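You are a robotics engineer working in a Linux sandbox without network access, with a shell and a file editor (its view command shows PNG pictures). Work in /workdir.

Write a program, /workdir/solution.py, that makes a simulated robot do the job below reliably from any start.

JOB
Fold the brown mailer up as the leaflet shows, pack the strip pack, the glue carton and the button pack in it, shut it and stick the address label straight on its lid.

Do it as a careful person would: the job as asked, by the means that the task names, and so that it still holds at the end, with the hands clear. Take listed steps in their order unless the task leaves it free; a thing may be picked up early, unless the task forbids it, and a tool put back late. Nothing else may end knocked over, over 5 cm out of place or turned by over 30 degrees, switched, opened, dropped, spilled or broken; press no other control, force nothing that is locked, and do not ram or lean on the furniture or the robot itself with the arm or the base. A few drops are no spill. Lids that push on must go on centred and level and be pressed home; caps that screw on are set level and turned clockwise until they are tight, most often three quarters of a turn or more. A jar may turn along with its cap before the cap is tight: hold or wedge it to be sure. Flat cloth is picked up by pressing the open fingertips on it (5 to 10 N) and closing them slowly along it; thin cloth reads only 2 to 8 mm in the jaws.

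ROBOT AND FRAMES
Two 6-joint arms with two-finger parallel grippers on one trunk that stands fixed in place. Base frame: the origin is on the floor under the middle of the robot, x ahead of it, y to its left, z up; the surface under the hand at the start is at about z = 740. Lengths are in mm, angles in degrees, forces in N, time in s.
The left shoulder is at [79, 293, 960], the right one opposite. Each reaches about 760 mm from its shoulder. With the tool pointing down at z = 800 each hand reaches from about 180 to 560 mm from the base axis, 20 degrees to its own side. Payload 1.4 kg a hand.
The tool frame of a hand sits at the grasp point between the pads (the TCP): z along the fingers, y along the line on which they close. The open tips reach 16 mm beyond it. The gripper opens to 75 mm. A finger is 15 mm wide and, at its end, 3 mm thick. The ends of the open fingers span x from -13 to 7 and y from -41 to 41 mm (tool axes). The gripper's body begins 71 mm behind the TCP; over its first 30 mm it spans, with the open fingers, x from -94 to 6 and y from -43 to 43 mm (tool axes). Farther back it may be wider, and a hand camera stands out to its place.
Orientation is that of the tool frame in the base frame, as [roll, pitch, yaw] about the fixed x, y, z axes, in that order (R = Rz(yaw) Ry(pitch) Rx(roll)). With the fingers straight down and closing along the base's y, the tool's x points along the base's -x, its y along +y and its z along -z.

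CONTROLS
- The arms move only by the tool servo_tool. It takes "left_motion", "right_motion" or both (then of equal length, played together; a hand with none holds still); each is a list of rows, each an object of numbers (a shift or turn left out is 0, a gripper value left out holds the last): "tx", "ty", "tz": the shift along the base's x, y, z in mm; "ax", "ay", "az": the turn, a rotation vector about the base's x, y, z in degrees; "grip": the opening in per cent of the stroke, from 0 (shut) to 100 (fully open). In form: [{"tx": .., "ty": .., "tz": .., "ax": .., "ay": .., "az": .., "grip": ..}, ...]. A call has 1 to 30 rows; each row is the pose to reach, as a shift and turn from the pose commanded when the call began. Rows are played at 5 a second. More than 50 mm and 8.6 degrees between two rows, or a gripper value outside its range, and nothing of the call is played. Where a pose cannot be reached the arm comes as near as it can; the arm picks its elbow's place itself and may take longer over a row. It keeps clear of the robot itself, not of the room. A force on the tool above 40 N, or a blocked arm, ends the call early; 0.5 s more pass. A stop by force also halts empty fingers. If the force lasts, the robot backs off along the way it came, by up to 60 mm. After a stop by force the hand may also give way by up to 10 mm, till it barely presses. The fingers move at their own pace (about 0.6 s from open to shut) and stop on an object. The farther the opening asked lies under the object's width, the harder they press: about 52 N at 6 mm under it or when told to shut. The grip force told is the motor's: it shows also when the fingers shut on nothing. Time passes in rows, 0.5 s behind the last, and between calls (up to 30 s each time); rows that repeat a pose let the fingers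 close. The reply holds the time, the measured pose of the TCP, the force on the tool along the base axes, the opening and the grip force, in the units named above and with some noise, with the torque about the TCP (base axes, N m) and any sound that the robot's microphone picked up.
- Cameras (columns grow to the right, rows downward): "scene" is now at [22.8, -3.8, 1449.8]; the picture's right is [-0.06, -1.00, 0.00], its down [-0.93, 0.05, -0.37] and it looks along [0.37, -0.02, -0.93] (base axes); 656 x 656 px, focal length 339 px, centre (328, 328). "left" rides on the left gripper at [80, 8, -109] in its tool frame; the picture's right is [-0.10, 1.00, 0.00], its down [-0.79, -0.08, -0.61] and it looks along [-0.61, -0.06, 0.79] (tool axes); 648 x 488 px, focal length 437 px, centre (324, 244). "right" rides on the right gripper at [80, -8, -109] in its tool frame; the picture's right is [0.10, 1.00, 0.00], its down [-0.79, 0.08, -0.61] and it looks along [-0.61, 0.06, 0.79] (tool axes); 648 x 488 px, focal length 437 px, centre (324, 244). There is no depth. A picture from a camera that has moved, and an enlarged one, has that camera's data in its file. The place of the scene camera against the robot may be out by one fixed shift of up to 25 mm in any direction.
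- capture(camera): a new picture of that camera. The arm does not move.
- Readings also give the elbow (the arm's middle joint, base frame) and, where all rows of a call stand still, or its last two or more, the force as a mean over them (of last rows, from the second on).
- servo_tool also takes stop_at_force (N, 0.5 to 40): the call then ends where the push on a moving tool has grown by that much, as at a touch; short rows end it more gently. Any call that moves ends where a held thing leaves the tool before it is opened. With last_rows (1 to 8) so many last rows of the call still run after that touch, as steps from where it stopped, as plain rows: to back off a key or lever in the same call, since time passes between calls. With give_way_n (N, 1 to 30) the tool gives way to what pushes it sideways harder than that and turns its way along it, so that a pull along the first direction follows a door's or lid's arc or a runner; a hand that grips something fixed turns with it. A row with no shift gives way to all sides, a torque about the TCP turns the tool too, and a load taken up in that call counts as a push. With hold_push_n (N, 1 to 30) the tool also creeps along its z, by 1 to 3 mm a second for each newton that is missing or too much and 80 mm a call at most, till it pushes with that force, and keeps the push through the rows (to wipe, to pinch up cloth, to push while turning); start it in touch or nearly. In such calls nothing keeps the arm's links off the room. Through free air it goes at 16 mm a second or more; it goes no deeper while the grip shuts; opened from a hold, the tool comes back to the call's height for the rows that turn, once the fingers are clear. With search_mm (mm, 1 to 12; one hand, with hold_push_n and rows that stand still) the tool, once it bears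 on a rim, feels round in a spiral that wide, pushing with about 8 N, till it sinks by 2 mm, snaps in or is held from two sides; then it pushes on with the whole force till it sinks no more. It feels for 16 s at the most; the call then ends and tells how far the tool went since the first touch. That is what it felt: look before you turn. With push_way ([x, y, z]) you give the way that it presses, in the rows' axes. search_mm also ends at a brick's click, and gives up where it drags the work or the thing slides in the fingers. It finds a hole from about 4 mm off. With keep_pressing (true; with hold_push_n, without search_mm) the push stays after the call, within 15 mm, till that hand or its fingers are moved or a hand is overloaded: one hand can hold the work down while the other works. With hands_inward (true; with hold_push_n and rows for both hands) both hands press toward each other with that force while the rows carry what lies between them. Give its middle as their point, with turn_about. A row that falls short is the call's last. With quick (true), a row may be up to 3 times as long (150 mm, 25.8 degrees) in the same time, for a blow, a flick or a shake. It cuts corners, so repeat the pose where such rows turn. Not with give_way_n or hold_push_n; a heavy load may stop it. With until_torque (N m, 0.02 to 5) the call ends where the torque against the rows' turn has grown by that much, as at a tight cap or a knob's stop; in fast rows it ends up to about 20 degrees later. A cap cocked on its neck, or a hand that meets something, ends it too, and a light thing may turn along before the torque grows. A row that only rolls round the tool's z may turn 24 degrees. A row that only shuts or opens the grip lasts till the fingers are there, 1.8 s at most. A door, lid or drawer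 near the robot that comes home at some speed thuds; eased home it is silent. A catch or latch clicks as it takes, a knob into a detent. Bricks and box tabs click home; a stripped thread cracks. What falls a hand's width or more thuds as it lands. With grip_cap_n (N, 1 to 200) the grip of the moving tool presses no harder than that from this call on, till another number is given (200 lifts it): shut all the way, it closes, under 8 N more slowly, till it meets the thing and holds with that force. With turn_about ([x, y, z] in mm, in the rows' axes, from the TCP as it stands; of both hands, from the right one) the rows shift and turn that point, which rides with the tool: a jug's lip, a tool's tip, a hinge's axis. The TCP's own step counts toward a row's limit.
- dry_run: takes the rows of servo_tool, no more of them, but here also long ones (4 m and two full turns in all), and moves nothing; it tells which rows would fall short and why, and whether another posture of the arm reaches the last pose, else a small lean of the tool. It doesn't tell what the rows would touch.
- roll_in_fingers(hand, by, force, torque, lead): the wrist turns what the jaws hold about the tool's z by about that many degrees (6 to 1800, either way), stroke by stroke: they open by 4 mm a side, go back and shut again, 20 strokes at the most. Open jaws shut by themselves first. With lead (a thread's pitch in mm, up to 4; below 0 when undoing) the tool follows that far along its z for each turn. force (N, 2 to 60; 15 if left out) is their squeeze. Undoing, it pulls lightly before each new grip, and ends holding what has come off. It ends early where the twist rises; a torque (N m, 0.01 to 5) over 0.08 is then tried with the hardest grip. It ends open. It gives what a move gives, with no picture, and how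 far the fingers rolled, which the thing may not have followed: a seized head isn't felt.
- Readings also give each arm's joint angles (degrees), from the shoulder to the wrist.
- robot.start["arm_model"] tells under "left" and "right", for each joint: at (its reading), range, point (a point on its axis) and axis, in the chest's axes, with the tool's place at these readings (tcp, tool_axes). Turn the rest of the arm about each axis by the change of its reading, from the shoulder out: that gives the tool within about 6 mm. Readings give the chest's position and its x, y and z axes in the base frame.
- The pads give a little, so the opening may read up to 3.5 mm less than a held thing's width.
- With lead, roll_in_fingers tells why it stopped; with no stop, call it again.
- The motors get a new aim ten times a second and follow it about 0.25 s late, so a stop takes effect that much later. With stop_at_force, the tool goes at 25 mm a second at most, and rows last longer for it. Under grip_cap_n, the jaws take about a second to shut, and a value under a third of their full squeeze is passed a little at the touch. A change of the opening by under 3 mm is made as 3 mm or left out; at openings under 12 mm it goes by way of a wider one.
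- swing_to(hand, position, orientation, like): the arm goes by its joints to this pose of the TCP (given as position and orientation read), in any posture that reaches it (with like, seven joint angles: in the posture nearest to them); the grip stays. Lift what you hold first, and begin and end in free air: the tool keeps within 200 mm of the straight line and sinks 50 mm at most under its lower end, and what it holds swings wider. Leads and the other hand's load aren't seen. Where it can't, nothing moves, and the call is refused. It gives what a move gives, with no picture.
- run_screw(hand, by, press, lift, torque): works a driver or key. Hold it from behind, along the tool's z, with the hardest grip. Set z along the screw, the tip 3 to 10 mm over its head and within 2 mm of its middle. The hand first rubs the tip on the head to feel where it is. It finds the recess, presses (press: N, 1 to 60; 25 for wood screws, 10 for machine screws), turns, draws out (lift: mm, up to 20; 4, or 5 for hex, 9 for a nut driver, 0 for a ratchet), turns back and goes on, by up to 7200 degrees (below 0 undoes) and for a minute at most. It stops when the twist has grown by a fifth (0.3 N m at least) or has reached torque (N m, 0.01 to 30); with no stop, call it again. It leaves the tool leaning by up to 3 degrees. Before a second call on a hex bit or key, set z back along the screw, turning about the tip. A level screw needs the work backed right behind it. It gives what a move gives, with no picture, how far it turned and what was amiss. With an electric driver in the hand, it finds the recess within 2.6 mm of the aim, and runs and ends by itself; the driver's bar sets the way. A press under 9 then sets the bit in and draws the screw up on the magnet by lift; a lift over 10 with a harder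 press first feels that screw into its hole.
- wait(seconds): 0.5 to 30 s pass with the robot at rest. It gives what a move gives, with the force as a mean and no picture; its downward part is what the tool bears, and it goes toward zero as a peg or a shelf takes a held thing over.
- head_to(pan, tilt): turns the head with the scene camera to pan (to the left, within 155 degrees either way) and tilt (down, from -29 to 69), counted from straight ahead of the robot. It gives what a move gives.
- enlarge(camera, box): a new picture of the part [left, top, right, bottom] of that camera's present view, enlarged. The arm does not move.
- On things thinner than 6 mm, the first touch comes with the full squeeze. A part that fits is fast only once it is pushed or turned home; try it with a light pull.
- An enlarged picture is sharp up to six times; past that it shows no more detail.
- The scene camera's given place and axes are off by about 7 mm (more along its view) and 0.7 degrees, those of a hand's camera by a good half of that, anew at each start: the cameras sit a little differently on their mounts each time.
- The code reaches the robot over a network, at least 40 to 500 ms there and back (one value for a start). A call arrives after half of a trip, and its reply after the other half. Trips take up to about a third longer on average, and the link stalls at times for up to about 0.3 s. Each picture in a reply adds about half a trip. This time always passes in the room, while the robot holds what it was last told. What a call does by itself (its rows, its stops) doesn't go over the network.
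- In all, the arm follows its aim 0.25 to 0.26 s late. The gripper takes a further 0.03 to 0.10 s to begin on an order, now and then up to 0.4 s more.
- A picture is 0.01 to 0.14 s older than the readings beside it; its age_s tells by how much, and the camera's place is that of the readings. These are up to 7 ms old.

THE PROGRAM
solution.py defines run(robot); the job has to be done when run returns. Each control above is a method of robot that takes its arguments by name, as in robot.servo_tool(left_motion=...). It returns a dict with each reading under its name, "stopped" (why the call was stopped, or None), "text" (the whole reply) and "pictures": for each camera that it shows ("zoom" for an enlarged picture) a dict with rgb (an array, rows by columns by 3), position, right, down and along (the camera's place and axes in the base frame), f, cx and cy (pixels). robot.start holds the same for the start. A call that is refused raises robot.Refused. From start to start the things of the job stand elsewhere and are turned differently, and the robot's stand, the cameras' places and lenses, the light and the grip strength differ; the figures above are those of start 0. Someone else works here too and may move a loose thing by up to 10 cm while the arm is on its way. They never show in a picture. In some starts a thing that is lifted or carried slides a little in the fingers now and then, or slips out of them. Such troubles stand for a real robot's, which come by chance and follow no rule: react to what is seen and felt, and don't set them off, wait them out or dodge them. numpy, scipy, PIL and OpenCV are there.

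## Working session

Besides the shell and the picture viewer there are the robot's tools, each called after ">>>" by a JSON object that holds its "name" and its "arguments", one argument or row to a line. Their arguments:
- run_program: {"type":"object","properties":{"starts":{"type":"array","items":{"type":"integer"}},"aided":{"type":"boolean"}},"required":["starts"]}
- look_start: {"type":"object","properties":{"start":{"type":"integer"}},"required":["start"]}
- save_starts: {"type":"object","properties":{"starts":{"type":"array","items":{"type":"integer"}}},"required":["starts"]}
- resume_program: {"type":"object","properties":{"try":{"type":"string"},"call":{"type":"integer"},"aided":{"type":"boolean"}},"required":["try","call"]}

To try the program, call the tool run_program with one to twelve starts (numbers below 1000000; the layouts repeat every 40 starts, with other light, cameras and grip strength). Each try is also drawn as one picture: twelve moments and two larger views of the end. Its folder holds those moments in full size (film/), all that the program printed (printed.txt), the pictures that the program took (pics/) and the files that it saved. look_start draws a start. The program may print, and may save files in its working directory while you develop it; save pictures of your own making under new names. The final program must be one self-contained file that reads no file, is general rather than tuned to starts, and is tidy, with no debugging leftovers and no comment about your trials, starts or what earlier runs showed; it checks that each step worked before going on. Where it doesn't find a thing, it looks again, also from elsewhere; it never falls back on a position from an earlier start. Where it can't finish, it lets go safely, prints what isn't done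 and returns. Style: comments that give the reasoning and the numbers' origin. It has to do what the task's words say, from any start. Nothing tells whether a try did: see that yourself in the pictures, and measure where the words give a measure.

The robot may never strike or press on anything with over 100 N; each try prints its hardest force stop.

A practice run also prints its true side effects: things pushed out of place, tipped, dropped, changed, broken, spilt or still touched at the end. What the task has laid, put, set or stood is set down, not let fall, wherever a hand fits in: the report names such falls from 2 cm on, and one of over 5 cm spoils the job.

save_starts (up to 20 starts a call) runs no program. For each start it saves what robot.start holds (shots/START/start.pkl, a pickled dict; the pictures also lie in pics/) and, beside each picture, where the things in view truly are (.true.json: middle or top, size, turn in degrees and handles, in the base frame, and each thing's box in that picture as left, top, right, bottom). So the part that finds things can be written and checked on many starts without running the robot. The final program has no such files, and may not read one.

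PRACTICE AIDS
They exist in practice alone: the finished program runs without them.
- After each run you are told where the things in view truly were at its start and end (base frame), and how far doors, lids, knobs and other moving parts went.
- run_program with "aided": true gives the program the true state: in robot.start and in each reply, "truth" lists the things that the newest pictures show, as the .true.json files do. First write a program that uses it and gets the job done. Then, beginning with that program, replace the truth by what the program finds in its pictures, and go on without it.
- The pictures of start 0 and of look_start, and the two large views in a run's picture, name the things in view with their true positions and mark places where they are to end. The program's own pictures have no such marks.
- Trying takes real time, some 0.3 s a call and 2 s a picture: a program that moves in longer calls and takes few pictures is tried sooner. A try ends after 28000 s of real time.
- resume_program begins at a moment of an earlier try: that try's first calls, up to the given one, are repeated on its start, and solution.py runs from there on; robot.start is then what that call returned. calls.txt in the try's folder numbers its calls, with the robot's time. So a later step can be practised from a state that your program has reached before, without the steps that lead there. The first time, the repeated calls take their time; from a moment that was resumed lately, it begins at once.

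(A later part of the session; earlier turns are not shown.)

```bash
cd /workdir && ls runs/109_start77 && grep -n "Packing\|packed\|grasp\|gripped\|pack\b\|glue\|above\|low \|down " runs/109_start77/tell.txt | tail -50 | cut -c1-190; tail -12 runs/109_start110/tell.txt | cut -c1-250; tail -5 runs/109_start110/calls.txt | cut -c1-600; cat runs/109_start110/printed.txt | tail -5
```

```text
calls.txt
film
film.png
looks.pks
pics
printed.txt
solution.py
states.pkl
tell.txt
227:1138 gripped 2.3 [-0.1  2.9 -0.3]
232:1161 gripped 2.5 [-2.8  4.  -1. ] box[378.1 151.   11.9   0. ] front=89
239:1192 down [-14.2   9.1  -6.4] F28 box[365.  151.   12.2   0. ] Rinn=2 Rtop=3 front=91 Rout=5
264:1265 gripped 2.2 [-2.6  1.4 -2.1] box[364.8 151.1  12.8   0. ]
268:1290 gripped 2.3 [ 0.8  2.  -1.8] box[398.9  61.1  13.1   1. ]
272:== 1304.5 Pressing the first side wall down (1,) (-28, 45)
277:== 1326.3 Packing the strip pack ('strip pack', -21, 17) (30,)
278:   grasp strip pack [631.3 367.9 749. ] 180.0 0 30
279:    strip pack ([642.0, 369.0, 757.0], [125.0, 36.0, 16.0], 179.0, 0, [749.0, 765.0])
281:1356 over pack [-1.1  2.6  3.7]
282:1358 at pack [0.7 2.6 9.1]
283:1362 gripped 34.6 [3.6 1.7 8.6]
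285:1377 above 34.6 [-7.6  2.  -9.2]
286:1380 low 34.6 [-5.1  1.5 -0.2]
287:1384 down 34.6 [ 2.8 -4.  13. ] box[440.4  -2.2  -2.9   0. ] back=90
290:   packed strip pack [ 12.9  60.3 -63.3  64.5]
291:    strip pack ([478.0, -3.0, 751.0], [125.0, 36.0, 16.0], 93.0, 0, [743.0, 759.0])
292:== 1396.1 Packing the glue carton ('glue carton', -9, 17) (31,)
293:   grasp glue carton [627.9 360.  749. ] 1.1263625603860069e-16 0 30
294:    glue carton ([637.0, 361.0, 757.0], [92.0, 30.0, 17.0], 177.0, 0, [749.0, 766.0])
296:1433 over pack [-0.1  0.4  5.7]
297:1436 at pack [ 2.3  1.4 10.8]
298:1440 gripped 29.2 [ 4.2  0.2 10.2]
300:1449 above 29.2 [-4.5  6.  -8.8]
301:1452 low 29.2 [-1.1  3.2  0.4]
302:1455 down 29.2 [-1.2  2.7 13. ]
305:   packed glue carton [-27.7   6.9  -8.3  85.1]
306:    glue carton ([429.0, 37.0, 751.0], [92.0, 30.0, 17.0], 91.0, 0, [743.0, 760.0])
307:== 1464.9 Packing the glue carton ('glue carton', -9, np.int64(30)) (30,)
308:   grasp glue carton [419.1  38.4 742.8] 13.999999999999998 0 20
309:    glue carton ([429.0, 37.0, 751.0], [92.0, 30.0, 17.0], 91.0, 0, [743.0, 760.0])
311:1480 over pack [ 0.2 -2.5  2.6] lid=-2
312:1483 at pack [0.7 0.4 6.6]
313:1487 gripped 16.3 [-1.3 -2.1  5.6] box[439.7  -2.   -2.7   0. ]
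314:Packing the glue carton: the glue carton is not between the fingers
317:== 1495.8 Packing the glue carton ('glue carton', -9, 17) (36,)
318:   grasp glue carton [419.1  38.4 742.8] -1.3354015234174353e-16 0 15
319:    glue carton ([428.0, 33.0, 758.0], [92.0, 30.0, 17.0], 104.0, 90, [743.0, 773.0])
321:1508 over pack [-2.8 -1.6  2.9]
322:1511 at pack [-3.6 -3.   6. ]
323:1515 gripped 16.4 [-2.8 -3.9  5.7]
324:Packing the glue carton: the glue carton is not between the fingers
327:== 1524.2 Packing the glue carton ('glue carton', -9, np.int64(30)) (36,)
328:   grasp glue carton [419.1  38.4 742.8] -1.3354015234174353e-16 0 15
329:    glue carton ([427.0, 32.0, 758.0], [92.0, 30.0, 17.0], 89.0, 90, [743.0, 773.0])
331:1537 over pack [-2.1 -2.6  2.3]
332:1540 at pack [-3.  -2.8  5.7]
333:1544 gripped 16.2 [-3.6 -3.1  5. ] box[441.2  -3.   -2.6   0. ]
334:Packing the glue carton: the glue carton is not between the fingers
337:FAILED Failed('Packing the glue carton did not work') [2487, 2327, 2283, 459]
1753 before [-0.4  3.5 -3.7]
1755 at label [-0.6  2.6 -2.7]
1757 closing 0.40 [ 0.3 -1.3  3.5]
1759 gripped 0.40 [ 0.2 -1.1  3.3]
1762 lifted [ 1.1 -0.   1.2]
   1762 [426. -19.  20.]   
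1780 above [-0.7 -0.5 -3.2] F14 box[432.  -25.   19.3   0. ] back=91
1782 touch [-0.8 -0.1 -3. ] F14
1785 low [ 0.5 -2.2  0.5] F14
1790 out [ 1.7 -1.3  0.5] F15
1794 free [ 0.  -1.7  1.3]
FAILED Refused('the controller broke the call off; the robot may have moved') [2487, 2351, 2286, 2276, 2257, 618, 614, 2413, 478, 2420, 492, 67, 53]
732 1787.3 s servo_tool
733 1790.4 s servo_tool
734 1791.7 s servo_tool
735 1792.8 s servo_tool
736 1794.4 s servo_tool
FAILED Refused('the controller broke the call off; the robot may have moved') [2487, 2351, 2286, 2276, 2257, 618, 614, 2413, 478, 2420, 492, 67, 53]
cpu 288 mem 258
```

```bash
cd /workdir && cat src/h_plan.py
```

```text
# ---------------------------------------------------------------- choosing where a step is done

def ways(step, *choices):
    """Every way of calling a step with one value from each of the choices."""
    return [partial(lambda values, rig: step(rig, *values), values) for values in product(*choices)]


class Rehearsal(Packer):
    """Goes through a step without the robot and notes, in the mailer's frame, where the hands go."""

    def __init__(self, rig, step):
        self.robot, self.reading = None, rig.reading
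        self.arms = {side: copy(arm) for side, arm in rig.arms.items()}
        self.box, self.angles = np.eye(4), dict(rig.angles)
        self.locked, self.stuck = rig.locked, rig.stuck
        self.hands = {}     # side: (pose, gap, force)
        self.notes = []     # (side, hands, angles)
        step(self)

    def pose(self, side):
        return self.hands[side][0]

    actual = pose

    def follow(self, side, poses, gap=None, force=(0, 0, 0)):
        gaps, forces = np.broadcast_to(gap, len(poses)), np.broadcast_to(force, (len(poses), 3))
        for pose, width, push in zip(poses, gaps, forces):
            self.hands[side] = (pose, self.hands[side][1] if width is None else width, push)
            # Poses near to one that is noted add nothing, unless a stroke ends there.
            near = (15, 4) if pose is poses[-1] else (30, 10)
            if all(rows_needed(pose, hands[side][0], *near) > 1 or norm(push - hands[side][2]) > 6
                   or hands.get(-side) is not self.hands.get(-side) for s, hands, _ in self.notes if s == side):
                self.notes.append((side, dict(self.hands), dict(self.angles)))

    def travel(self, side, goal, gap):
        self.follow(side, [goal], gap)

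    def stay(self, side, gap=None, force=(0, 0, 0), rows=2):
        self.follow(side, [self.pose(side)] * rows, gap, force)

    def park(self, *sides):
        for side in sides:
            self.hands.pop(side, None)

    def skip(self, *_, **__):
        pass

    squeeze = pause = look = expect = pick = take_label = skip

    def gap(self, side):
        return self.hands[side][1] if side in self.hands else 36


class Planner(Packer):

    jammed = False      # whether the last attempt to slide the mailer has failed

    def margins(self, note, places):
        """For each place of the mailer, the millimetres to spare at this moment of a rehearsal."""
        side, hands, angles = note
        margins, true, ordered = {}, {}, {}
        for s, (pose, gap, force) in hands.items():
            arm = self.arms[s]
            q, miss = arm.solve(places @ pose)
            wound = q + arm.wind(q, places[:, :3, :3] @ force)
            true[s], ordered[s] = arm.balls(q, gap), arm.balls(wound, gap, as_read=True)
            if s == side:
                beyond = np.minimum(wound - arm.limits[0], arm.limits[1] - wound).min(1)
                margins['joints'] = np.minimum(arm.slack(q, miss), 3 * beyond + 12)
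        centres, radii = true[side]
        margins.update({name: gap - 10 for name, gap in self.surroundings(centres, radii).items()})
        wrist = (centres[:, -12:] - places[:, None, :3, 3]) @ places[:, :3, :3]
        margins['wrist'] = from_mailer(wrist, radii[-12:], angles)
        margins['refusal'] = from_refusal(*ordered[side])
        if len(hands) == 2:
            margins['arm'] = between(*true.values()) - 10
            margins['commanded arm'] = between(*ordered.values()) - 28
        return margins

    def spare(self, notes, places, least=-10):
        """The least margin of a whole rehearsal at each place; hopeless places drop out early."""
        spare = np.full(len(places), np.inf)
        for k in np.random.default_rng(0).permutation(len(notes)):
            alive = np.flatnonzero(spare > least)
            if len(alive):
                worst = np.min(list(self.margins(notes[k], places[alive]).values()), 0)
                spare[alive] = np.minimum(spare[alive], worst)
        return spare

    def clearance(self, places):
        """Of the mailer in these places from the things round it."""
        angles = self.angles if self.angles.get('back', 0) > 29 else {}
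        points = np.vstack([carry(pose, at_height(along_edges(PANELS[name][3], 20)[0], 0))
                            for name, pose in panel_frames(np.eye(4), angles).items()])
        points = points @ places[:, :3, :3].transpose(0, 2, 1) + places[:, None, :3, 3]
        return np.min([np.hypot(on_map(distances, points), np.maximum(points[..., 2] - top, 0)).min(1)
                       for distances, top in self.obstacles.values()], 0)

    def leeway(self, places, clearance):
        """The mailer drifts in some steps, so it needs room round it; and what is pressed on must
        lie on the table, with a fingertip's room before the flat front wall."""
        front = (-154 if self.angles.get('front', 0) < 9 else -90, 0, 0, 1)
        return np.minimum(clearance - 18, (places @ front)[:, 0] - self.table_edge + 10)

    def within_reach(self):
        """A grid of places round the mailer's, their clearance, and in how many steps over the grid
        the mailer can be slid there without touching anything."""
        x, y = self.box[:2, 3]
        turns = np.arange(-130, 131, 4) - 2
        turns = turns[(np.abs(yaw_of(self.box) + turns) < 36) | (turns * (yaw_of(self.box) + turns) <= 0)]
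        xs, ys = (np.arange(-n, n + 1) * step for n, step in ((15, 10), (22, 15)))
        xs, ys = xs[np.abs(x + xs - 385) < 105], ys[np.abs(y + ys) < 270]
        xs, ys = np.union1d(xs, 0), np.union1d(ys, 0)
        places = np.array([[[flat(0, 0, yaw_of(self.box) + a)]] for a in turns]) + np.array(
            [[frame((x + dx, y + dy, 0)) - np.eye(4) for dy in ys] for dx in xs])
        clear = np.array([self.clearance(layer.reshape(-1, 4, 4)) for layer in places]).reshape(places.shape[:3])
        reached = (turns == 0)[:, None, None] & (xs == 0)[:, None] & (ys == 0)
        free = clear >= min(10, clear[reached][0])
        steps = np.where(reached, 0, np.inf)
        for count in range(1, 60):
            reached = binary_dilation(reached, np.ones((3, 3, 3))) & free
            steps[reached & np.isinf(steps)] = count
        return places, clear, steps

    def choose(self, ways):
        """The way of doing a step and the mailer's place for it: (way, places to pass through)."""
        rehearsals = [Rehearsal(self, way).notes for way in ways]
        here = [self.spare(notes, self.box[None], -np.inf)[0] for notes in rehearsals]
        # To stay where it is, it may have less to spare; all the more so if it would not slide.
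        staying = max(here) + 16 if self.jammed else min(max(here), self.leeway(self.box[None], self.clearance(self.box[None]))[0]) + 8
        best, self.jammed = (staying, ways[np.argmax(here)], None), False; self.why=(int(best[0]-8),)
        if best[0] < 11:
            places, clear, steps = self.within_reach()
            sparse = np.zeros(steps.shape, bool)
            sparse[::2, ::2, ::2] = True
            cells = np.argwhere(sparse & np.isfinite(steps) & (np.abs(places[..., 1, 0]) < sin(34)))
            index = tuple(cells.T)
            # Short ways are better, and so is the middle, where most steps can be done.
            cost = (0.2 * steps[index] + norm(places[index][:, :2, 3] - (400, 0), axis=1) / 40
                    + 10 * np.abs(places[index][:, 1, 0]))
            for way, notes in zip(ways, rehearsals):
                spare = np.minimum(self.spare(notes, places[index], max(best[0], -10)), self.leeway(places[index], clear[index]))
                score = np.minimum(spare, 18 + spare / 10) - cost + cost.min()
                if score.max() > best[0]:
                    best = (score.max(), way, cells[score.argmax()]); self.why=(int(max(here)),int(spare[score.argmax()]))
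        route = []
        cell = best[2]
        while cell is not None and steps[tuple(cell)] > 0:
            route.insert(0, places[tuple(cell)])
            near = np.argwhere(steps == steps[tuple(cell)] - 1)
            near = near[np.abs(near - cell).max(1) == 1]
            cell = near[np.argmax(np.minimum(clear[tuple(near.T)], 30) - norm(near - np.argwhere(steps == 0), axis=1))]
        return best[1], route

    def bring(self, ways):
        """Choose the way of doing a step, and slide the mailer to where that can be done."""
        way, route = self.choose(ways)
        if any(len(arm.load) for arm in self.arms.values()):
            return way
        notes = Rehearsal(self, way).notes
        enough, arrived = self.spare(notes, route[-1][None], -np.inf)[0] - 6 if route else None, 0
        for _ in range(8 if route else 0):
            # Straight legs of 110 mm and 30 degrees at most, as far along the route as is free.
            least = min(10, *self.clearance(np.array([self.box, *route]))) - 3
            for k, goal in enumerate(route[1:]):
                leg = np.array([blend(self.box, goal, share) for share in np.linspace(0, 1, 8)])
                if rows_needed(self.box, goal, 110, 30) > 1 or self.clearance(leg).min() < least:
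                    route = route[k:]
                    break
            else:
                route = route[-1:]
            self.jammed = True
            self.shift(route[0]) or self.drag(route[0])
            self.jammed = False
            self.park(*SIDES)
            self.look(); print('   leg',np.r_[route[0][:2,3],yaw_of(route[0])],np.r_[self.box[:2,3],yaw_of(self.box)])
            spare = min(self.spare(notes, self.box[None], -np.inf)[0], self.leeway(self.box[None], self.clearance(self.box[None]))[0] + 6)
            # The nearer the place is, the less is asked of it: short slides hardly move the card.
            arrived += len(route) == 1
            if spare > min(enough, 14 - 5 * arrived) or len(route) == 1 and rows_needed(self.box, route[0], 7, 2) == 1:
                break
        return way

    def shift(self, goal):
        """Slide the mailer by one of its walls, if one stands and a hand can reach it."""
        free = [s for s in self.locked if self.angles.get(('wing', s), 0) < 20]
        grips = ways(Folder.take_front, SIDES, [*FRONT_GRIPS, (30, 0)]) + ways(Folder.take_wall, free, [(22, -5), (35, -15)])
        if self.angles.get('front', 0) < 55 or self.angles.get('lid', 0) > 30:
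            return False
        spare = [self.spare(Rehearsal(self, grip).notes, np.array([self.box, goal]), -np.inf).min() for grip in grips]
        if max(spare) < -3:
            return False
        take = grips[np.argmax(spare)]
        take(self)
        side = take.args[0][0]; print('   shift',take.args[0],int(max(spare)))
        grip, self.box = inv(self.box) @ self.pose(side), goal
        self.line(side, goal @ grip, 12)
        self.settle(side)
        self.leave_wall(side)
        return True

    def drag(self, goal, press=10):
        """Slide the mailer under the fingertips of both hands, on the spots that suit best."""
        # The card follows the fingers only after some 8 mm, and then by nine tenths of their way.
        far = norm((goal - self.box)[:2, 3]) + 2.2 * abs(yaw_of(inv(self.box) @ goal))
        shares = span(0, 1.1 + 8 / (far + 2), 8 / (far + 2))
        self.angles['tilt'] = 0
        way = [blend(self.box, goal, share) for share in shares]
        shut = self.angles.get('lid', 0) > 84
        level = [(pose, PANELS[name][3]) for name, pose in panel_frames(np.eye(4), self.angles).items()
                 if abs(pose[2, 2]) > cos(6)]

        def on_card(place, point):
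            around = carry(inv(place), point) + at_height(rectangle(24, 24), 0)
            return np.min([slab_distance(*panel, CARD, around) for panel in level], 0).max() < 5

        def fingertip(side, place, spot):
            point = carry(place, spot[:3]) * (1, side, 1)
            return mirrored(side, tool(point, lean(spot[3], ramp(point[0], (380, 10), (620, 40))), (-0.3, 1, 0)))

        # u, v, height and the hand's sideways lean
        spots = (product((-30, 30), (62, 82), [LID_TOP], (8, 23, 38)) if shut else
                 product((-100, -30, 0, 105, 205), (60, 150, 220), [CARD], [5]))
        spots = [np.multiply(spot, (1, s, 1, 1)) for spot in spots for s in SIDES]
        spots = np.array([spot for spot in spots
                          if on_card(self.box, carry(self.box, spot[:3])) and on_card(goal, carry(way[-1], spot[:3]))
                          and min(carry(place, spot[:3])[0] for place in (self.box, goal)) > self.table_edge + 15])
        self.expect(len(spots), 'the mailer has no level part to slide it by')
        worth, balls = {}, {}
        for side, arm in self.arms.items():
            worth[side] = np.full(len(spots), 25.0)
            for place, fingers in ((self.box, self.box), (goal, way[-1])):
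                poses = np.array([fingertip(side, fingers, spot) for spot in spots])
                notes = [(side, {side: (inv(place) @ pose, 0, np.array([0, 0, -press]))}, self.angles) for pose in poses]
                centres, radii = balls[side, place is goal] = arm.balls(arm.solve(poses)[0], 0)
                # All of the hand but its fingertips must be clear of the mailer as well.
                worth[side] = np.min([worth[side], [self.spare([note], place[None], -np.inf)[0] for note in notes],
                                      from_mailer(carry(inv(place), centres[:, radii > 5]), radii[radii > 5], self.angles) - 3], 0)
        pairs = np.array(list(product(range(len(spots)), repeat=2)))
        apart = np.min([between(*((balls[side, end][0][picks], balls[side, end][1]) for side, picks in zip(SIDES, pairs.T)))
                        for end in (False, True)], 0)
        # Spots far apart steer the turn best.
        score = (np.min([worth[LEFT][pairs[:, 0]], worth[RIGHT][pairs[:, 1]], apart - 45], 0)
                 + np.minimum(norm(spots[pairs[:, 0], :2] - spots[pairs[:, 1], :2], axis=1), 300) / 30)
        self.expect(score.max() > 0, 'the hands cannot reach the mailer to slide it')
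        paths = [[fingertip(side, place, spot) for place in way]
                 for side, spot in zip(SIDES, spots[pairs[score.argmax()]])]; print('   spots',spots[pairs[score.argmax()]].ravel(),int(score.max()))
        for side, path in zip(SIDES, paths):
            self.travel(side, raised(path[0], 45), 0)
            self.line(side, path[0], 8)
            self.stay(side, force=(0, 0, -press))
        # The table's friction is about 0.45. A hand that lags presses harder and would soon jam.
        postures = np.array([self.arms[side].solve(path[1:])[0] for side, path in zip(SIDES, paths)])
        headings, pulls = np.array([unit((path[-1] - path[0])[:3, 3]) for path in paths]), np.full(2, 0.45 * press)
        for part in chunks(len(way) - 1, 4):
            self.play(SIDES, postures[:, part], force=(pulls[:, None] * headings - (0, 0, press))[:, None])
            for k, (side, heading) in enumerate(zip(SIDES, headings)):
                lag = ((self.pose(side) - self.actual(side)) @ (0, 0, TIP, 1))[:3] @ heading
                pulls[k] = np.clip(pulls[k] + 0.8 * lag / self.arms[side].give(heading), 2, 0.8 * press); tell(self,'pull %.1f lag %.0f'%(pulls[k],lag))
        self.box = goal
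        self.play(SIDES, [self.arms[side].solve([raised(path[-1], z) for z in (0, 10, 20, 35)])[0]
                          for side, path in zip(SIDES, paths)])
```

```bash
cd /workdir && sed -n 1,270p src/e_fold.py
```

```text
# ---------------------------------------------------------------- folding

FRONT_GRIPS = [(55, 42), (45, 15)]      # v and sideways lean of a hand that pinches the front wall


def pad(point, fingers, camera, gap, push):
    """Tool pose with the end of that finger at `point` whose inner face looks along `push`."""
    across = tool((0, 0, 0), fingers, camera)[:3, 1]
    return tool(point, fingers, camera, (2, -np.sign(across @ push) * gap / 2, TIP))


def ramp(x, *knots):
    """Piecewise linear in x through the (x, y) knots."""
    return np.interp(x, *zip(*knots))


def between_rows(table, count):
    """From each row of the table to the next in so many steps."""
    return np.vstack([np.linspace(a, b, count + 1)[1:] for a, b in zip(table, table[1:])])


class Folder(Watcher):

    def on_box(self, side, pose):
        return self.box @ mirrored(side, pose)

    def stroke(self, side, poses, gap=None, force=(0, 0, 0)):
        """Follow poses and forces that are written for the left hand in the mailer's frame."""
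        force = np.array(force) * [1, side, 1] @ self.box[:3, :3].T
        self.follow(side, [self.on_box(side, pose) for pose in poses], gap, force)

    def lag(self, side):
        """By how much the fingertips are behind their aim, as written for the left hand."""
        return ((self.pose(side) - self.actual(side)) @ (0, 0, TIP, 1))[:3] @ self.box[:3, :3] * (1, side, 1)

    def push(self, side, poses, ways, loads, most, gap=None):
        """A stroke against a crease. The arm is so soft that a newton holds it back by up to 8 mm,
        so the expected loads along `ways` are corrected by the lag every few rows."""
        ways, loads = np.array(ways, float), np.full(len(ways), loads, float)
        for part in chunks(len(poses), 4):
            self.stroke(side, [poses[k] for k in part], np.broadcast_to(gap, len(ways))[part], loads[part, None] * ways[part])
            way = ways[part[-1]]
            give = self.arms[side].give(self.box[:3, :3] @ (way * (1, side, 1)))
            loads = np.clip(loads + 0.8 * self.lag(side) @ way / give, 0, most); tell(self,'load %.1f'%loads[part[-1]],side)

    def slide(self, side, goal, step=5, gap=None, force=(0, 0, 0)):
        force = np.array(force) * [1, side, 1] @ self.box[:3, :3].T
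        self.line(side, self.on_box(side, goal), step, gap, force)

    def reach(self, side, goal, gap):
        self.travel(side, self.on_box(side, goal), gap)

    def hold(self, side, u, v, fingers, camera=TO_ROBOT, force=20, above=25, height=CARD):
        """Press the mailer on the table with the fingertips."""
        spot = tool((u, v, height), fingers, camera)
        self.reach(side, raised(spot, above), 0)
        self.slide(side, spot, 8)
        self.bear_down(side, force)
        self.angles['tilt'] = 0

    def hold_floor(self, side):
        self.hold(side, -25, 40, lean(15, 16), TO_ROBOT, 18, above=70); tell(self,'hold',side)

    def let_go(self, side, height=70):
        self.stay(side, rows=1)
        self.line(side, raised(self.pose(side), height), 14)

    def crease_back(self, s, sideways, held, edge=26):
        """No finger gets under the flat lid. So the back wall is held down and the blank's front
        edge is rubbed up with a pad: the crease keeps some 15 degrees, and the lid stands off."""
        radius, gap = FLOOR_U + 139, 60

        def at(a, out=0):
            point = (FLOOR_U - radius * cos(a) - out, edge, radius * sin(a))
            return pad(point, lean(sideways, ramp(a, (0, 8), (42, -17), (52, -16))), OUTWARD, gap, (1, 0, 0))

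        def force(a, push, lift):
            return push * np.array([cos(a), -(edge + held) / 245, -sin(a)]) + lift * np.array([sin(a), 0, cos(a)])

        # The pad grips the edge only within 22 degrees, so the holder stands nearly in line.
        self.hold(-s, 116, held, lean(40, 0), TO_ROBOT, 15); tell(self,'hold',-s)
        self.reach(s, raised(at(0, 8), 25), gap)
        self.slide(s, raised(at(0, 6), 8), 6)
        # A fingertip jams when it is pushed far over the table, and hops when it comes free. So it
        # is set down close to the edge, and kept down until it is there.
        self.line(s, self.settle(s) @ self.on_box(s, raised(at(0, 6), -1)), 4); tell(self,'down',s)
        for down in (3.5, 2.5, 1.5):
            self.stroke(s, [at(0)] * 6, force=[force(0, push, -down) for push in (3, 6, 8, 10, 10, 8)]); tell(self,'push',s)
            if self.lag(s)[0] < 1:
                break
        rows = [(0, 8, -2), (0, 10, -1)] + [(a, 10.5, min(a / 8, 1.8)) for a in span(2, 52, 2.8)]
        rows += [(a, ramp(a, (35, 3), (50, 7)), 0) for a in span(48, 20, 5)]
        self.stroke(s, [at(row[0]) for row in rows], force=[force(*row) for row in rows]); tell(self,'up',s)
        self.slide(s, at(20, 15), 8); tell(self,'off')
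        self.slide(s, raised(at(20, 15), 30), 10)
        self.let_go(-s)
        self.angles.update(back=12, tilt=12)

    def fork(self, back, how, front=0, drop=0, gap=60):
        """The open hand with one finger under the wing; it rolls with the lid. `how` gives the
        fingertip's u, and the fingers' twist toward the tuck flap with the lid low and upright."""
        slope = ramp(back + front, (13, 25), (50, 15), (90, 5), (125, 0), (153, -15))
        t = ramp(back + front, (20, how[1]), (90, how[2]))
        fingers = (sin(t) * cos(slope), -cos(t) * cos(slope), -sin(slope))
        return (crease('front', -front) @ crease('back', back) @ crease('lid', self.angles.get('lid', 0))
                @ pad((how[0], 112, -drop), fingers, TO_ROBOT, gap, (0, 0, 1)))

    def fork_in(self, s, how):
        back = self.angles['back']
        under = self.fork(back, how, drop=min(138 * sin(back) - 4, 25))
        beside = frame(-70 * under[:3, 2] * (1, 1, 0)) @ under
        self.reach(s, raised(beside, 40), 60)
        self.slide(s, beside, 10)
        self.slide(s, under, 8); tell(self,'under',s)

    def crease_front(self, s, how, held):
        """The same for the front wall: it is held down while the blank is lifted by a wing."""
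        back = self.angles['back']
        self.hold(-s, -88, held, lean(10, 3), (-0.3, 1, 0), 20, above=75); tell(self,'hold',-s)
        self.fork_in(s, how)
        arc = span(0, 72, 3)
        # The back crease gives by some 12 degrees under the load.
        self.stroke(s, [self.fork(back + min(a, 12), how, a) for a in arc], force=[(-sin(a), 0, cos(a)) for a in arc]); tell(self,'tip',s)
        self.stroke(s, [self.fork(back + max(a - 48, 0) / 2, how, a, max(0, 38 - a)) for a in span(72, 24, 4)]); tell(self,'down',s)
        # The lid sinks on to the finger as the holder leaves.
        self.slide(s, backed(self.fork(back, how, 24, 14), 70), 12); tell(self,'out',s)
        self.let_go(-s, 110); tell(self,'free',s)
        self.angles.update(front=22, tilt=back)

    def lift_lid(self, s, how, held):
        """The floor is held down, and the lid is lifted by its wing to just past the upright."""
        self.hold(-s, -35, held[0], lean(10, held[1]), (-0.3, 1, 0), 20, above=75); tell(self,'hold',-s)
        self.fork_in(s, how)
        arc = span(self.angles['back'], 98, 4)
        self.stroke(s, [self.fork(a, how) for a in arc], force=[(-1.5 * sin(a), 0, 1.5 * cos(a)) for a in arc]); tell(self,'up',s)
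        self.angles['back'] = 98

    def raise_lid(self, s, how, held):
        self.lift_lid(s, how, held)
        self.stroke(s, [self.fork(a, how, drop=ramp(a, (46, 14), (60, 0))) for a in span(92, 46, 6)])
        self.angles['back'] = 48
        self.slide(s, backed(self.fork(46, how, drop=14), 70), 12); tell(self,'out',s)
        self.let_go(-s)

    def overfold_back(self, s, how, held):
        """Card springs back by four tenths, and less after it has been held bent for a while. So the
        wing is pinched and laid over until, at 150 degrees, the ears' roots meet the side panels.
        Past the upright the hand needs no help: its push keeps the box on the table."""
        self.lift_lid(s, how, held)
        gaps = [48, 36, 24, 12, 0, 0]
        self.stroke(s, [self.fork(98, how, gap=max(gap, CARD)) for gap in gaps], gaps); tell(self,'pinched %.1f'%self.gap(s),s)
        self.let_go(-s)
        self.expect(self.gap(s) > 1, 'the wing is not between the fingers')
        self.park(-s)
        arc = span(98, 154, 3)
        self.stroke(s, [self.fork(a, how, gap=CARD) for a in arc], force=[(0, 0, -ramp(a, (98, 3), (150, 5))) for a in arc]); tell(self,'over',s)
        self.pause(20); tell(self,'held',s)
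        self.stroke(s, [self.fork(a, how, gap=CARD) for a in span(150, 94, 4)], force=(0, 0, -1)); tell(self,'back',s)
        self.angles['back'] = 86
        self.stay(s, gap=50, rows=3)
        self.slide(s, backed(self.fork(88, how, drop=25, gap=50), 70), 12); tell(self,'out',s)

    def fold_front(self, s, held, v):
        """The wall's edge rides on a pad until the wall is steeper than the finger; from there
        the fingertip pushes on its face."""
        def at(a, out=0):
            forward = ramp(a, (50, 8), (110, 20))
            down = max(a, 90 - forward)
            edge = carry(crease('front', a), (-139, v, 0))
            point = edge + min(17, edge[2] - 3) * np.array([cos(down), 0, -sin(down)]) - (out, 0, 0)
            return pad(point, lean(ramp(a, (30, 10), (110, 38)), forward), OUTWARD, gap(a), (1, 0, 0))

        def gap(a):
            return ramp(a, (30, 55), (60, 30))

        def way(a):
            """The force for one newton across the wall; friction cannot lift steeply."""
            aim = max(a + 5, 62)
            return np.array([sin(aim), -0.3 * sin(aim), cos(aim)]) / cos(aim - a)

        first = self.angles['front']
        self.hold(-s, *held, lean(26, 10), (0.1, 1, 0), 19, above=75); tell(self,'hold',-s)
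        self.reach(s, raised(at(first, 14), 30), gap(first))
        self.slide(s, at(first, 14), 6)
        self.stroke(s, [at(first)] * 2, force=[1.2 * way(first), 2.4 * way(first)]); tell(self,'push',s)
        arc = np.r_[span(first, 126, 4), [126] * 3]
        # The crease springs for some 40 degrees; then it gives at 0.29 N m.
        loads = np.clip((arc - first) / 42, 0.5, 1) * ramp(arc, (60, 4), (80, 5.6))
        self.push(s, [at(a) for a in arc], [way(a) for a in arc], loads, 9, [gap(a) for a in arc])
        self.pause(10); tell(self,'held',s)
        self.stroke(s, [at(a) for a in span(120, 62, 6)]); tell(self,'back',s)
        self.angles['front'] = 72
        self.line(s, raised(self.pose(s), 45))
        self.let_go(-s); tell(self,'free')

    def fold_ear(self, s, wall):
        name, end = (wall + ' ear', LEFT), 1 if wall == 'back' else -1
        self.hold_floor(-s)
        standing = crease(wall, self.angles[wall])

        def way(e):
            return (standing @ crease(name, e))[:3, 2]

        def behind(e, out=0):
            point = carry(standing @ crease(name, e), (end * (FLOOR_U + 28), 150, -5 - out))
            if wall == 'back':
                fingers = lean(ramp(e, (0, 45), (90, 30), (150, 12)), ramp(e, (20, 10), (90, 24), (150, 38)))
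                camera = (-1, -ramp(e, (0, 0.2), (70, 1.2), (140, 3)), 0)
            else:
                fingers = lean(ramp(e, (0, 5), (90, 18)), 12)
                camera = (-1, -ramp(e, (0, 2.6), (90, 2), (150, 1.2)), 0)
            return tool(point, fingers, camera)

        first = self.angles.get((name[0], s), 0) - 4
        self.reach(s, backed(behind(first, 22 if wall == 'back' else 14), 60), 0); tell(self,'before',s)
        self.slide(s, behind(first, 22 if wall == 'back' else 14), 10); tell(self,'behind %d'%first,s)
        self.slide(s, behind(first), 10)
        arc = np.r_[span(first, 162, 8), [162] * 3]
        self.push(s, [behind(e) for e in arc], [way(e) for e in arc], 0.8, 3.5)
        self.stroke(s, [behind(e) for e in span(150, 66, 10)]); tell(self,'back',s)
        self.angles[name[0], s] = 85
        self.slide(s, backed(behind(66, 5), 70), 14); tell(self,'out',s)
        self.let_go(-s)

    def straighten_back(self, s):
        """A wall that leans out lifts its ears into the way of the roll. The front wall is held
        upright; the back wall is pushed there, and the crease's friction keeps it so."""
        def behind(a, out=0):
            return tool(carry(crease('back', a), (FLOOR_U + 150, 142, -8 - out)), lean(52, 24), TO_ROBOT)

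        first = self.angles['back'] - 5
        self.reach(s, backed(behind(first, 15), 45), 0); tell(self,'before',s)
        self.slide(s, behind(first, 15), 13)
        arc = np.r_[span(first, 98, 4), [98] * 2]
        self.push(s, [behind(a) for a in arc], [crease('back', a)[:3, 2] for a in arc], 0.8, 2)
        self.slide(s, behind(80, 8), 8); tell(self,'back',s)
        self.slide(s, backed(behind(80, 12), 55), 14); tell(self,'out',s)
        self.angles['back'] = 88

    def front_grip(self, angle, v, sideways):
        return crease('front', angle) @ tool((-FLOOR_U - 45, v, CARD / 2), (cos(sideways), -sin(sideways), 0), OUTWARD)

    def take_front(self, s, how):
        """Pinch the front wall and set it upright."""
        grip = self.front_grip(self.angles['front'], *how)
        self.reach(s, raised(backed(grip, 20), 35), 52)
        self.slide(s, grip, 12)
        self.squeeze(s, 200); tell(self,'gripped %.1f'%self.gap(s),s)
        self.expect(1 < self.gap(s) < 4.5, 'the front wall is not between the fingers')
        self.slide(s, self.front_grip(89, *how), force=(0, 0, -3))
        self.angles['front'] = 88

    def hold_front(self, s, how):
        self.take_front(s, how)
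        self.bear_down(s, 16)
        self.go_by_holder()

    def go_by_holder(self):
        """The front wall goes where the hand that pinches it truly is."""
        meant, actual = (carry(inv(self.box) @ pose, (2, 0, TIP + 45))
                         for pose in (self.pose(self.holder[0]), self.actual(self.holder[0])))
        self.box = self.box @ frame(((actual - meant)[0], 0, 0))

    def push_ears(self, s):
        """An ear that stands out would catch on the rising side wall: both are pushed in."""
        def at(v):
            return tool((0, v, 40), lean(48, 6), OUTWARD)
```

```bash
cd /workdir && sed -n 271,512p src/e_fold.py
```

```text
        self.reach(s, raised(at(142), 50), 62)
        self.slide(s, at(142), 12)
        self.slide(s, at(90), 9, force=(0, -1.2, 0)); tell(self,'ears',s)
        self.slide(s, at(130), 12)
        self.slide(s, raised(at(140), 50), 14); tell(self,'off',s)
        self.angles.update({('front ear', s): 87, ('back ear', s): 87})

    def raise_side(self, s, how, forward):
        """The other hand tips the box back, so that a finger gets under the side's three panels.
        They are raised until the walls stop them. A push across their end then breaks the first
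        crease of the narrow top, which must give before the second or the tabs miss their slots."""
        side, top = ('outer', LEFT), ('top', LEFT)

        def gap(a):
            return ramp(a, (100, 40), (150, 56))

        def at(a):
            outer, steep = min(a, 90), min(a + 30, 85)
            edge = carry(crease(side, outer) @ crease(top, a - outer), (-42, 258, 0))
            # The nearer to the top's two creases the push, the more surely the first one gives.
            depth = ramp(a, (30, 21), (60, 28), (90, 42))
            point = edge - depth * np.array([0, cos(max(a, steep)), sin(max(a, steep))])
            return pad(point, lean(90 - steep, ramp(a, (12, forward), (70, 22))), TO_ROBOT, gap(a), (0, -1, 0))

        def tipped(a):
            return crease('back', -a) @ self.front_grip(89 - 0.6 * a, *how)

        # A fingertip that touched the table on its way in would jam there.
        under = raised(at(12), -3)
        self.stay(-s)
        self.angles['tilt'] = 21
        self.stroke(-s, [tipped(a) for a in span(3, 21, 3)]); tell(self,'tipped',-s)
        self.settle(-s); tell(self,'settled',-s)
        self.reach(s, frame((0, 36, 35)) @ under, gap(12))
        self.slide(s, frame((0, 36, 0)) @ under, 10); tell(self,'beside',s)
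        self.slide(s, under, 8); tell(self,'under',s)
        self.stroke(-s, [tipped(a) for a in span(18, 0, 3)], force=(0, 0, -3))
        self.bear_down(-s, 16); tell(self,'down',-s)
        self.go_by_holder()
        self.angles['tilt'] = 0
        for arc, load, most in ((span(12, 92, 5), 1.0, 3), (span(97, 157, 5), 3.8, 5.2)):
            self.push(s, [at(a) for a in arc], [(0, -sin(a), cos(a)) for a in arc], load, most, [gap(a) for a in arc])
        eased = crease(side, -50) @ at(122)
        self.stroke(s, [blend(at(157), eased, share) for share in np.linspace(0, 1, 10)], gap(122)); tell(self,'eased',s)
        self.slide(s, backed(eased, 62), 14); tell(self,'off',s)
        self.angles.update({('outer', s): 38, ('top', s): 32})

    def astride(self, v, z, gap, forward=38, sideways=0):
        """The hand over a side wall, its inner fingertip at v and z."""
        return pad((ramp(forward, (22, -5), (38, 18)), v, z), lean(sideways, forward), TO_ROBOT, gap, (0, 1, 0))

    def roll(self, s):
        """The inner finger takes the inner wall round and down, keeping well away from its end;
        then the jaws close on both walls low down, which draws the tabs over the floor."""
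        # v and z of the inner fingertip, gap, forward and sideways lean, force along v and z
        way = np.array([(195, 84, 30, 22, 20, 0, 0), (160, 92, 55, 22, 20, -1, 0),
                        (122, 102, 75, 22, 15, -2, 0), (92, 106, 75, 22, 5, -2, -1.5),
                        (70, 97, 75, 22, 0, -2, -3), (60, 77, 75, 22, 0, -1.2, -3.5),
                        (62, 56, 75, 24, 0, 0, -3.5), (72, 38, 68, 30, 0, 1, -3.5),
                        (78, 21, 50, 36, 0, 0.5, -3), (86, 15, 30, 38, 0, 0.3, -2), (98, 14, 14, 38, 0, 0, -1.5)])
        if self.angles['top', s] + self.angles.get(('inner', s), 0) > 65:
            # Left bent by an earlier try, it needs the outer finger to set the outer wall up first.
            way = np.vstack([[(138, 102, 75, 22, 40, 0, 0), (116, 91, 75, 22, 40, 0, 0), (92, 94, 75, 22, 40, -1, 0),
                              (72, 98, 75, 22, 40, -2.5, 0), (54, 97, 75, 22, 40, -3, 0),
                              (48, 68, 66, 22, 16, -2.5, -1), (58, 52, 56, 24, 0, -1, -3)], way[7:]])
        self.reach(s, raised(self.astride(*way[0, :5]), 50), way[0, 2])
        self.slide(s, self.astride(*way[0, :5]), 10); tell(self,'beside',s)
        rows, self.rolled = between_rows(way, 4), s
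        for part in np.array_split(rows, 5):
            self.stroke(s, [self.astride(*row[:5]) for row in part], part[:, 2],
                        np.c_[0 * part[:, 0], part[:, 5:]]); tell(self,'v%d z%d'%tuple(part[-1,:2]),s)

    def seat(self, s):
        """The tabs are over their slots when the jaws read 8.9 to 9.8 mm, but the pads' friction holds
        them up. So the palm presses on the wall's ridge, and the jaws open while it does."""
        for grip in (24, 200, 15, 35):
            if s not in self.locked:
                self.stay(s, rows=1)
                self.squeeze(s, grip, 5); tell(self,'gap %.1f %.0fN'%(self.gap(s),self.reading[self.arms[s].name+'_grasp_force']),s)
                self.stay(s, gap=[0] * 4 + [14] * 4, force=[(0, 0, -min(8 * row, 25)) for row in range(1, 9)], rows=8); tell(self,'pressed',s)
        self.stay(s, rows=1)
        # An inner wall that has not locked springs back and could hook the finger.
        gap = 30 if s in self.locked else 75
        self.stay(s, gap=gap, rows=3); tell(self,'open',s)
        self.slide(s, raised(self.astride(105 - gap / 2, 14, gap), 80), 10); tell(self,'out',s)
        self.angles.update({('outer', s): 90, ('top', s): 81, ('inner', s): 99})

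    def fold_side(self, s, how, forward):
        self.hold_front(-s, how)
        if self.angles.get(('outer', s), 0) < 22:
            self.push_ears(s)
            self.raise_side(s, how, forward)
            self.look(('outer', s), ('top', s), ('inner', s))
            self.expect(self.angles['outer', s] > 22, 'the side wall has not risen')
        if not self.locked:
            self.straighten_back(s)
        self.roll(s)
        # A front wall that is held too far in would wedge the inner wall.
        self.leave_wall(-s)
        self.seat(s)

    def press_wall(self, s):
        """Until both sides are locked, front and back wall lean out, and their ears keep the first
        side's ridge a millimetre or two high."""
        astride = self.astride(94, 14, 22)
        self.reach(s, raised(astride, 80), 22)
        self.slide(s, astride, 10); tell(self,'astride',s)
        self.stay(s, force=[(0, 0, -min(8 * row, 25)) for row in range(1, 13)], rows=12); tell(self,'home',s)
        self.stay(s, rows=1)
        self.slide(s, raised(astride, 80), 10); tell(self,'out',s)

    def take_wall(self, s, how):
        forward, u = how
        grip = tool((u, 105, 45), lean(0, forward), TO_ROBOT)
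        self.reach(s, raised(backed(grip, 20), 35), 34)
        self.slide(s, grip, 12)
        self.squeeze(s, 200); tell(self,'gripped %.1f'%self.gap(s),s)
        self.expect(6 < self.gap(s) < 12, 'the side wall is not between the fingers')

    def leave_wall(self, s):
        self.stay(s, rows=1)
        self.stay(s, gap=34, rows=2)
        self.line(s, raised(backed(self.pose(s), 20), 35), 14)

    def lid_frame(self, angle=None):
        return crease('back', self.angles['back']) @ crease('lid', self.angles.get('lid', 0) if angle is None else angle)

    def fold_tuck(self, s, how, slant):
        """The flap is pinched and turned to the front. It is left springy, for its push on the
        front wall is what keeps the lid shut."""
        def pinch(angle, lid):
            grip = tool((303, 52, CARD / 2), (-sin(slant), -cos(slant), 0), (-1, 0, 0))
            return self.lid_frame(lid) @ crease('tuck', angle - lid) @ grip

        self.hold_front(-s, how)
        lid = self.angles.get('lid', 0)
        now = lid + self.angles.get('tuck', 0)
        # The wrist cannot point straight down so high up: the hand comes already tilted.
        first = max(now, 15)
        start = frame(pinch(now, lid)[:3, 3], pinch(first, lid)[:3, :3])
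        self.reach(s, backed(start, 60), 50)
        self.settle(s)
        self.slide(s, start, 12)
        self.stroke(s, [blend(start, pinch(first, lid), k / 5) for k in range(1, 6)], [40, 28, 16, 0, 0])
        self.squeeze(s, 200, 2); tell(self,'pinched %.1f'%self.gap(s),s)
        self.expect(self.gap(s) > 1, 'the tuck flap is not between the fingers')
        # The lid is held back, or its own crease would give instead.
        for part in np.array_split(span(first, 84, 5)[1:], 2):
            self.stroke(s, [pinch(a, ramp(a, (first, lid), (84, -7))) for a in part], force=(2.5, 0, 0)); tell(self,'t%d'%part[-1],s)
        self.stroke(s, [pinch(a, 0) for a in span(78, 46, 7)]); tell(self,'eased',s)
        self.angles.update(lid=0, tuck=46)
        self.stay(s, gap=36, rows=2)
        self.slide(s, backed(pinch(46, 0), 60), 14); tell(self,'off',s)
        self.leave_wall(-s)

    def fold_wing(self, s, how, slant):
        lid = self.lid_frame()
        self.hold_front(-s, how)

        def at(v, ahead, gap):
            return lid @ pad((203, v, CARD + ahead), (-sin(slant), -cos(slant), 0), (-1, 0, 0), gap, (0, 0, -1))

        def swung(e):
            return at(97.6 + 50 * cos(e) + 3 * sin(e), 50 * sin(e) - ramp(e, (0, 8), (90, 0)), gap(e))

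        def gap(e):
            return ramp(e, (20, 10), (85, 75), (120, 70), (135, 48))

        self.reach(s, backed(at(148, -22, 10), 55), 10)
        self.slide(s, at(148, -22, 10), 12); tell(self,'behind',s)
        arc = span(0, 135, 7)
        ways = [lid[:3, :3] @ (0, -sin(e), cos(e)) for e in arc]
        self.push(s, [swung(e) for e in arc], ways, 1.5, 5, [gap(e) for e in arc])
        gaps = [40, 31, 22, 14, 6]
        self.stroke(s, [at(v, g - 6, g) for v, g in zip((64, 62, 61, 60, 60), gaps)], gaps[:-1] + [0], (0, -1.5, 0))
        self.squeeze(s, 200); tell(self,'gap %.1f'%self.gap(s),s)
        self.stay(s, rows=10)
        # Let go at once, the wing would swing open too far; so the finger gives way slowly.
        rows = between_rows([(60, 3, 7), (62, 20, 34), (68, 42, 60), (82, 54, 72), (105, 54, 72)], 4)
        self.stroke(s, [at(*row) for row in rows], rows[:, 2]); tell(self,'opened',s)
        self.angles['wing', s] = 95
        self.slide(s, backed(at(110, 54, 72), 40), 14); tell(self,'off',s)
        self.leave_wall(-s)

    def lean_on_wall(self, s, forward):
        """Hold the box down by a side wall's ridge, from outside the way of lid and wings. The
        fingers' edge lies aslant, for along the ridge it would wedge itself into a crease."""
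        spot = tool((-5, 101, LID_TOP), lean(42, forward), (-1, -0.8, 0))
        self.reach(s, raised(backed(spot, 25), 25), 0)
        self.slide(s, raised(spot, 14), 8)
        self.settle(s)
        self.line(s, raised(self.pose(s), self.box[2, 3] + spot[2, 3] - self.actual(s)[2, 3] - 3), 5); tell(self,'on wall',s)
        self.bear_down(s, 20); tell(self,'hold',s)
        self.expect(carry(self.actual(s), (0, 0, TIP))[2] > self.box[2, 3] + 60, 'the fingers have missed the side wall')

    def shut(self, s, forward, v, sideways):
        """The flap's end passes inside the front wall only when it is bent by over 105 degrees.
        A fingertip that pushes it toward the lid's hinge bends both creases. Then the jaws take the
        corner of lid and flap and carry it in, and the other fingertip presses the lid down."""
        def on_lid(lid):
            return carry(self.lid_frame(lid), (LID_END - 42, v, 0))

        def clamp(lid, tuck, out=42, wider=0):
            front = carry(self.lid_frame(lid) @ crease('tuck', tuck), (LID_END + out, v, 0))
            across = on_lid(lid) - front
            pitch = max(np.degrees(np.arctan2(across[2], across[0])), ramp(lid + tuck, (45, 24), (130, 8)))
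            gap = min(norm(across) + wider, 75)
            return pad(front, lean(sideways, pitch), OUTWARD, gap, (1, 0, 0)), gap

        def pressing(lid):
            return pad(on_lid(lid), lean(sideways, 12), OUTWARD, 75, (-1, 0, 0))

        def toward_hinge(lid, force):
            return force * np.array([sin(lid), 0, -cos(lid)])

        self.lean_on_wall(-s, forward)
        # The fingertip slips by some 10 mm while the flap is still steep.
        way = np.linspace((self.angles.get('lid', 0), self.angles['tuck'], 52, 10), (42, 110, 42, 10), 19)
        way = np.vstack([way, [way[-1]] * 3])
        pose, gap = clamp(*way[0])
        self.reach(s, raised(pose, 35), gap)
        self.slide(s, raised(pose, 15), 8)
        offset = (inv(self.box) @ self.settle(s) @ self.box)[:3, 3] * (1, s, 1)
        self.slide(s, frame(offset) @ pose, 6); tell(self,'touch',s)
        for rows in way[1:].reshape(-1, 3, 4):
            poses, gaps = zip(*[clamp(*row) for row in rows])
            self.stroke(s, [frame(offset) @ pose for pose in poses], gaps,
                        [toward_hinge(lid, ramp(tuck - way[0, 1], (0, 1), (30, 4))) for lid, tuck, *_ in rows])
            lag = self.lag(s) - offset
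            self.expect(norm(lag) < 15, 'the lid does not come down')
            offset = np.clip(offset + 0.6 * lag, -20, 20); tell(self,'%d %d lag %s off %s'%(*rows[-1,:2],lag,offset))
        self.squeeze(s, 8, 7); tell(self,'clamped %.1f %.1f'%(self.gap(s),self.reading[self.arms[s].name+'_grasp_force']),s)
        arc = span(45, 68, 3)
        for arc in np.array_split(arc,3): self.stroke(s, [frame(offset / 2) @ clamp(lid, 112)[0] for lid in arc], force=[toward_hinge(lid, 3.5) for lid in arc]); tell(self,'lid %d gap %.1f'%(arc[-1],self.gap(s)),s)
        self.stroke(s, [blend(clamp(68, 112)[0], pressing(70), k / 5) for k in range(1, 6)], np.linspace(self.gap(s), 75, 6)[1:],
                    [(push, 0, -3) for push in (2.5, 1.5, 0.5, 0, 0)]); tell(self,'opened',s)
        self.stay(-s, rows=1)
        self.line(-s, raised(backed(self.pose(-s), 40), 20), 12); tell(self,'alone',s)
        self.stroke(s, [pressing(a) for a in span(73, 90, 3)], force=(0, 0, -4)); tell(self,'down',s)
        self.stay(s, force=(0, 0, -10), rows=4); tell(self,'pressed',s)
        self.let_go(s, 100); tell(self,'off',s)
        self.angles.update(lid=90, tuck=88)
```

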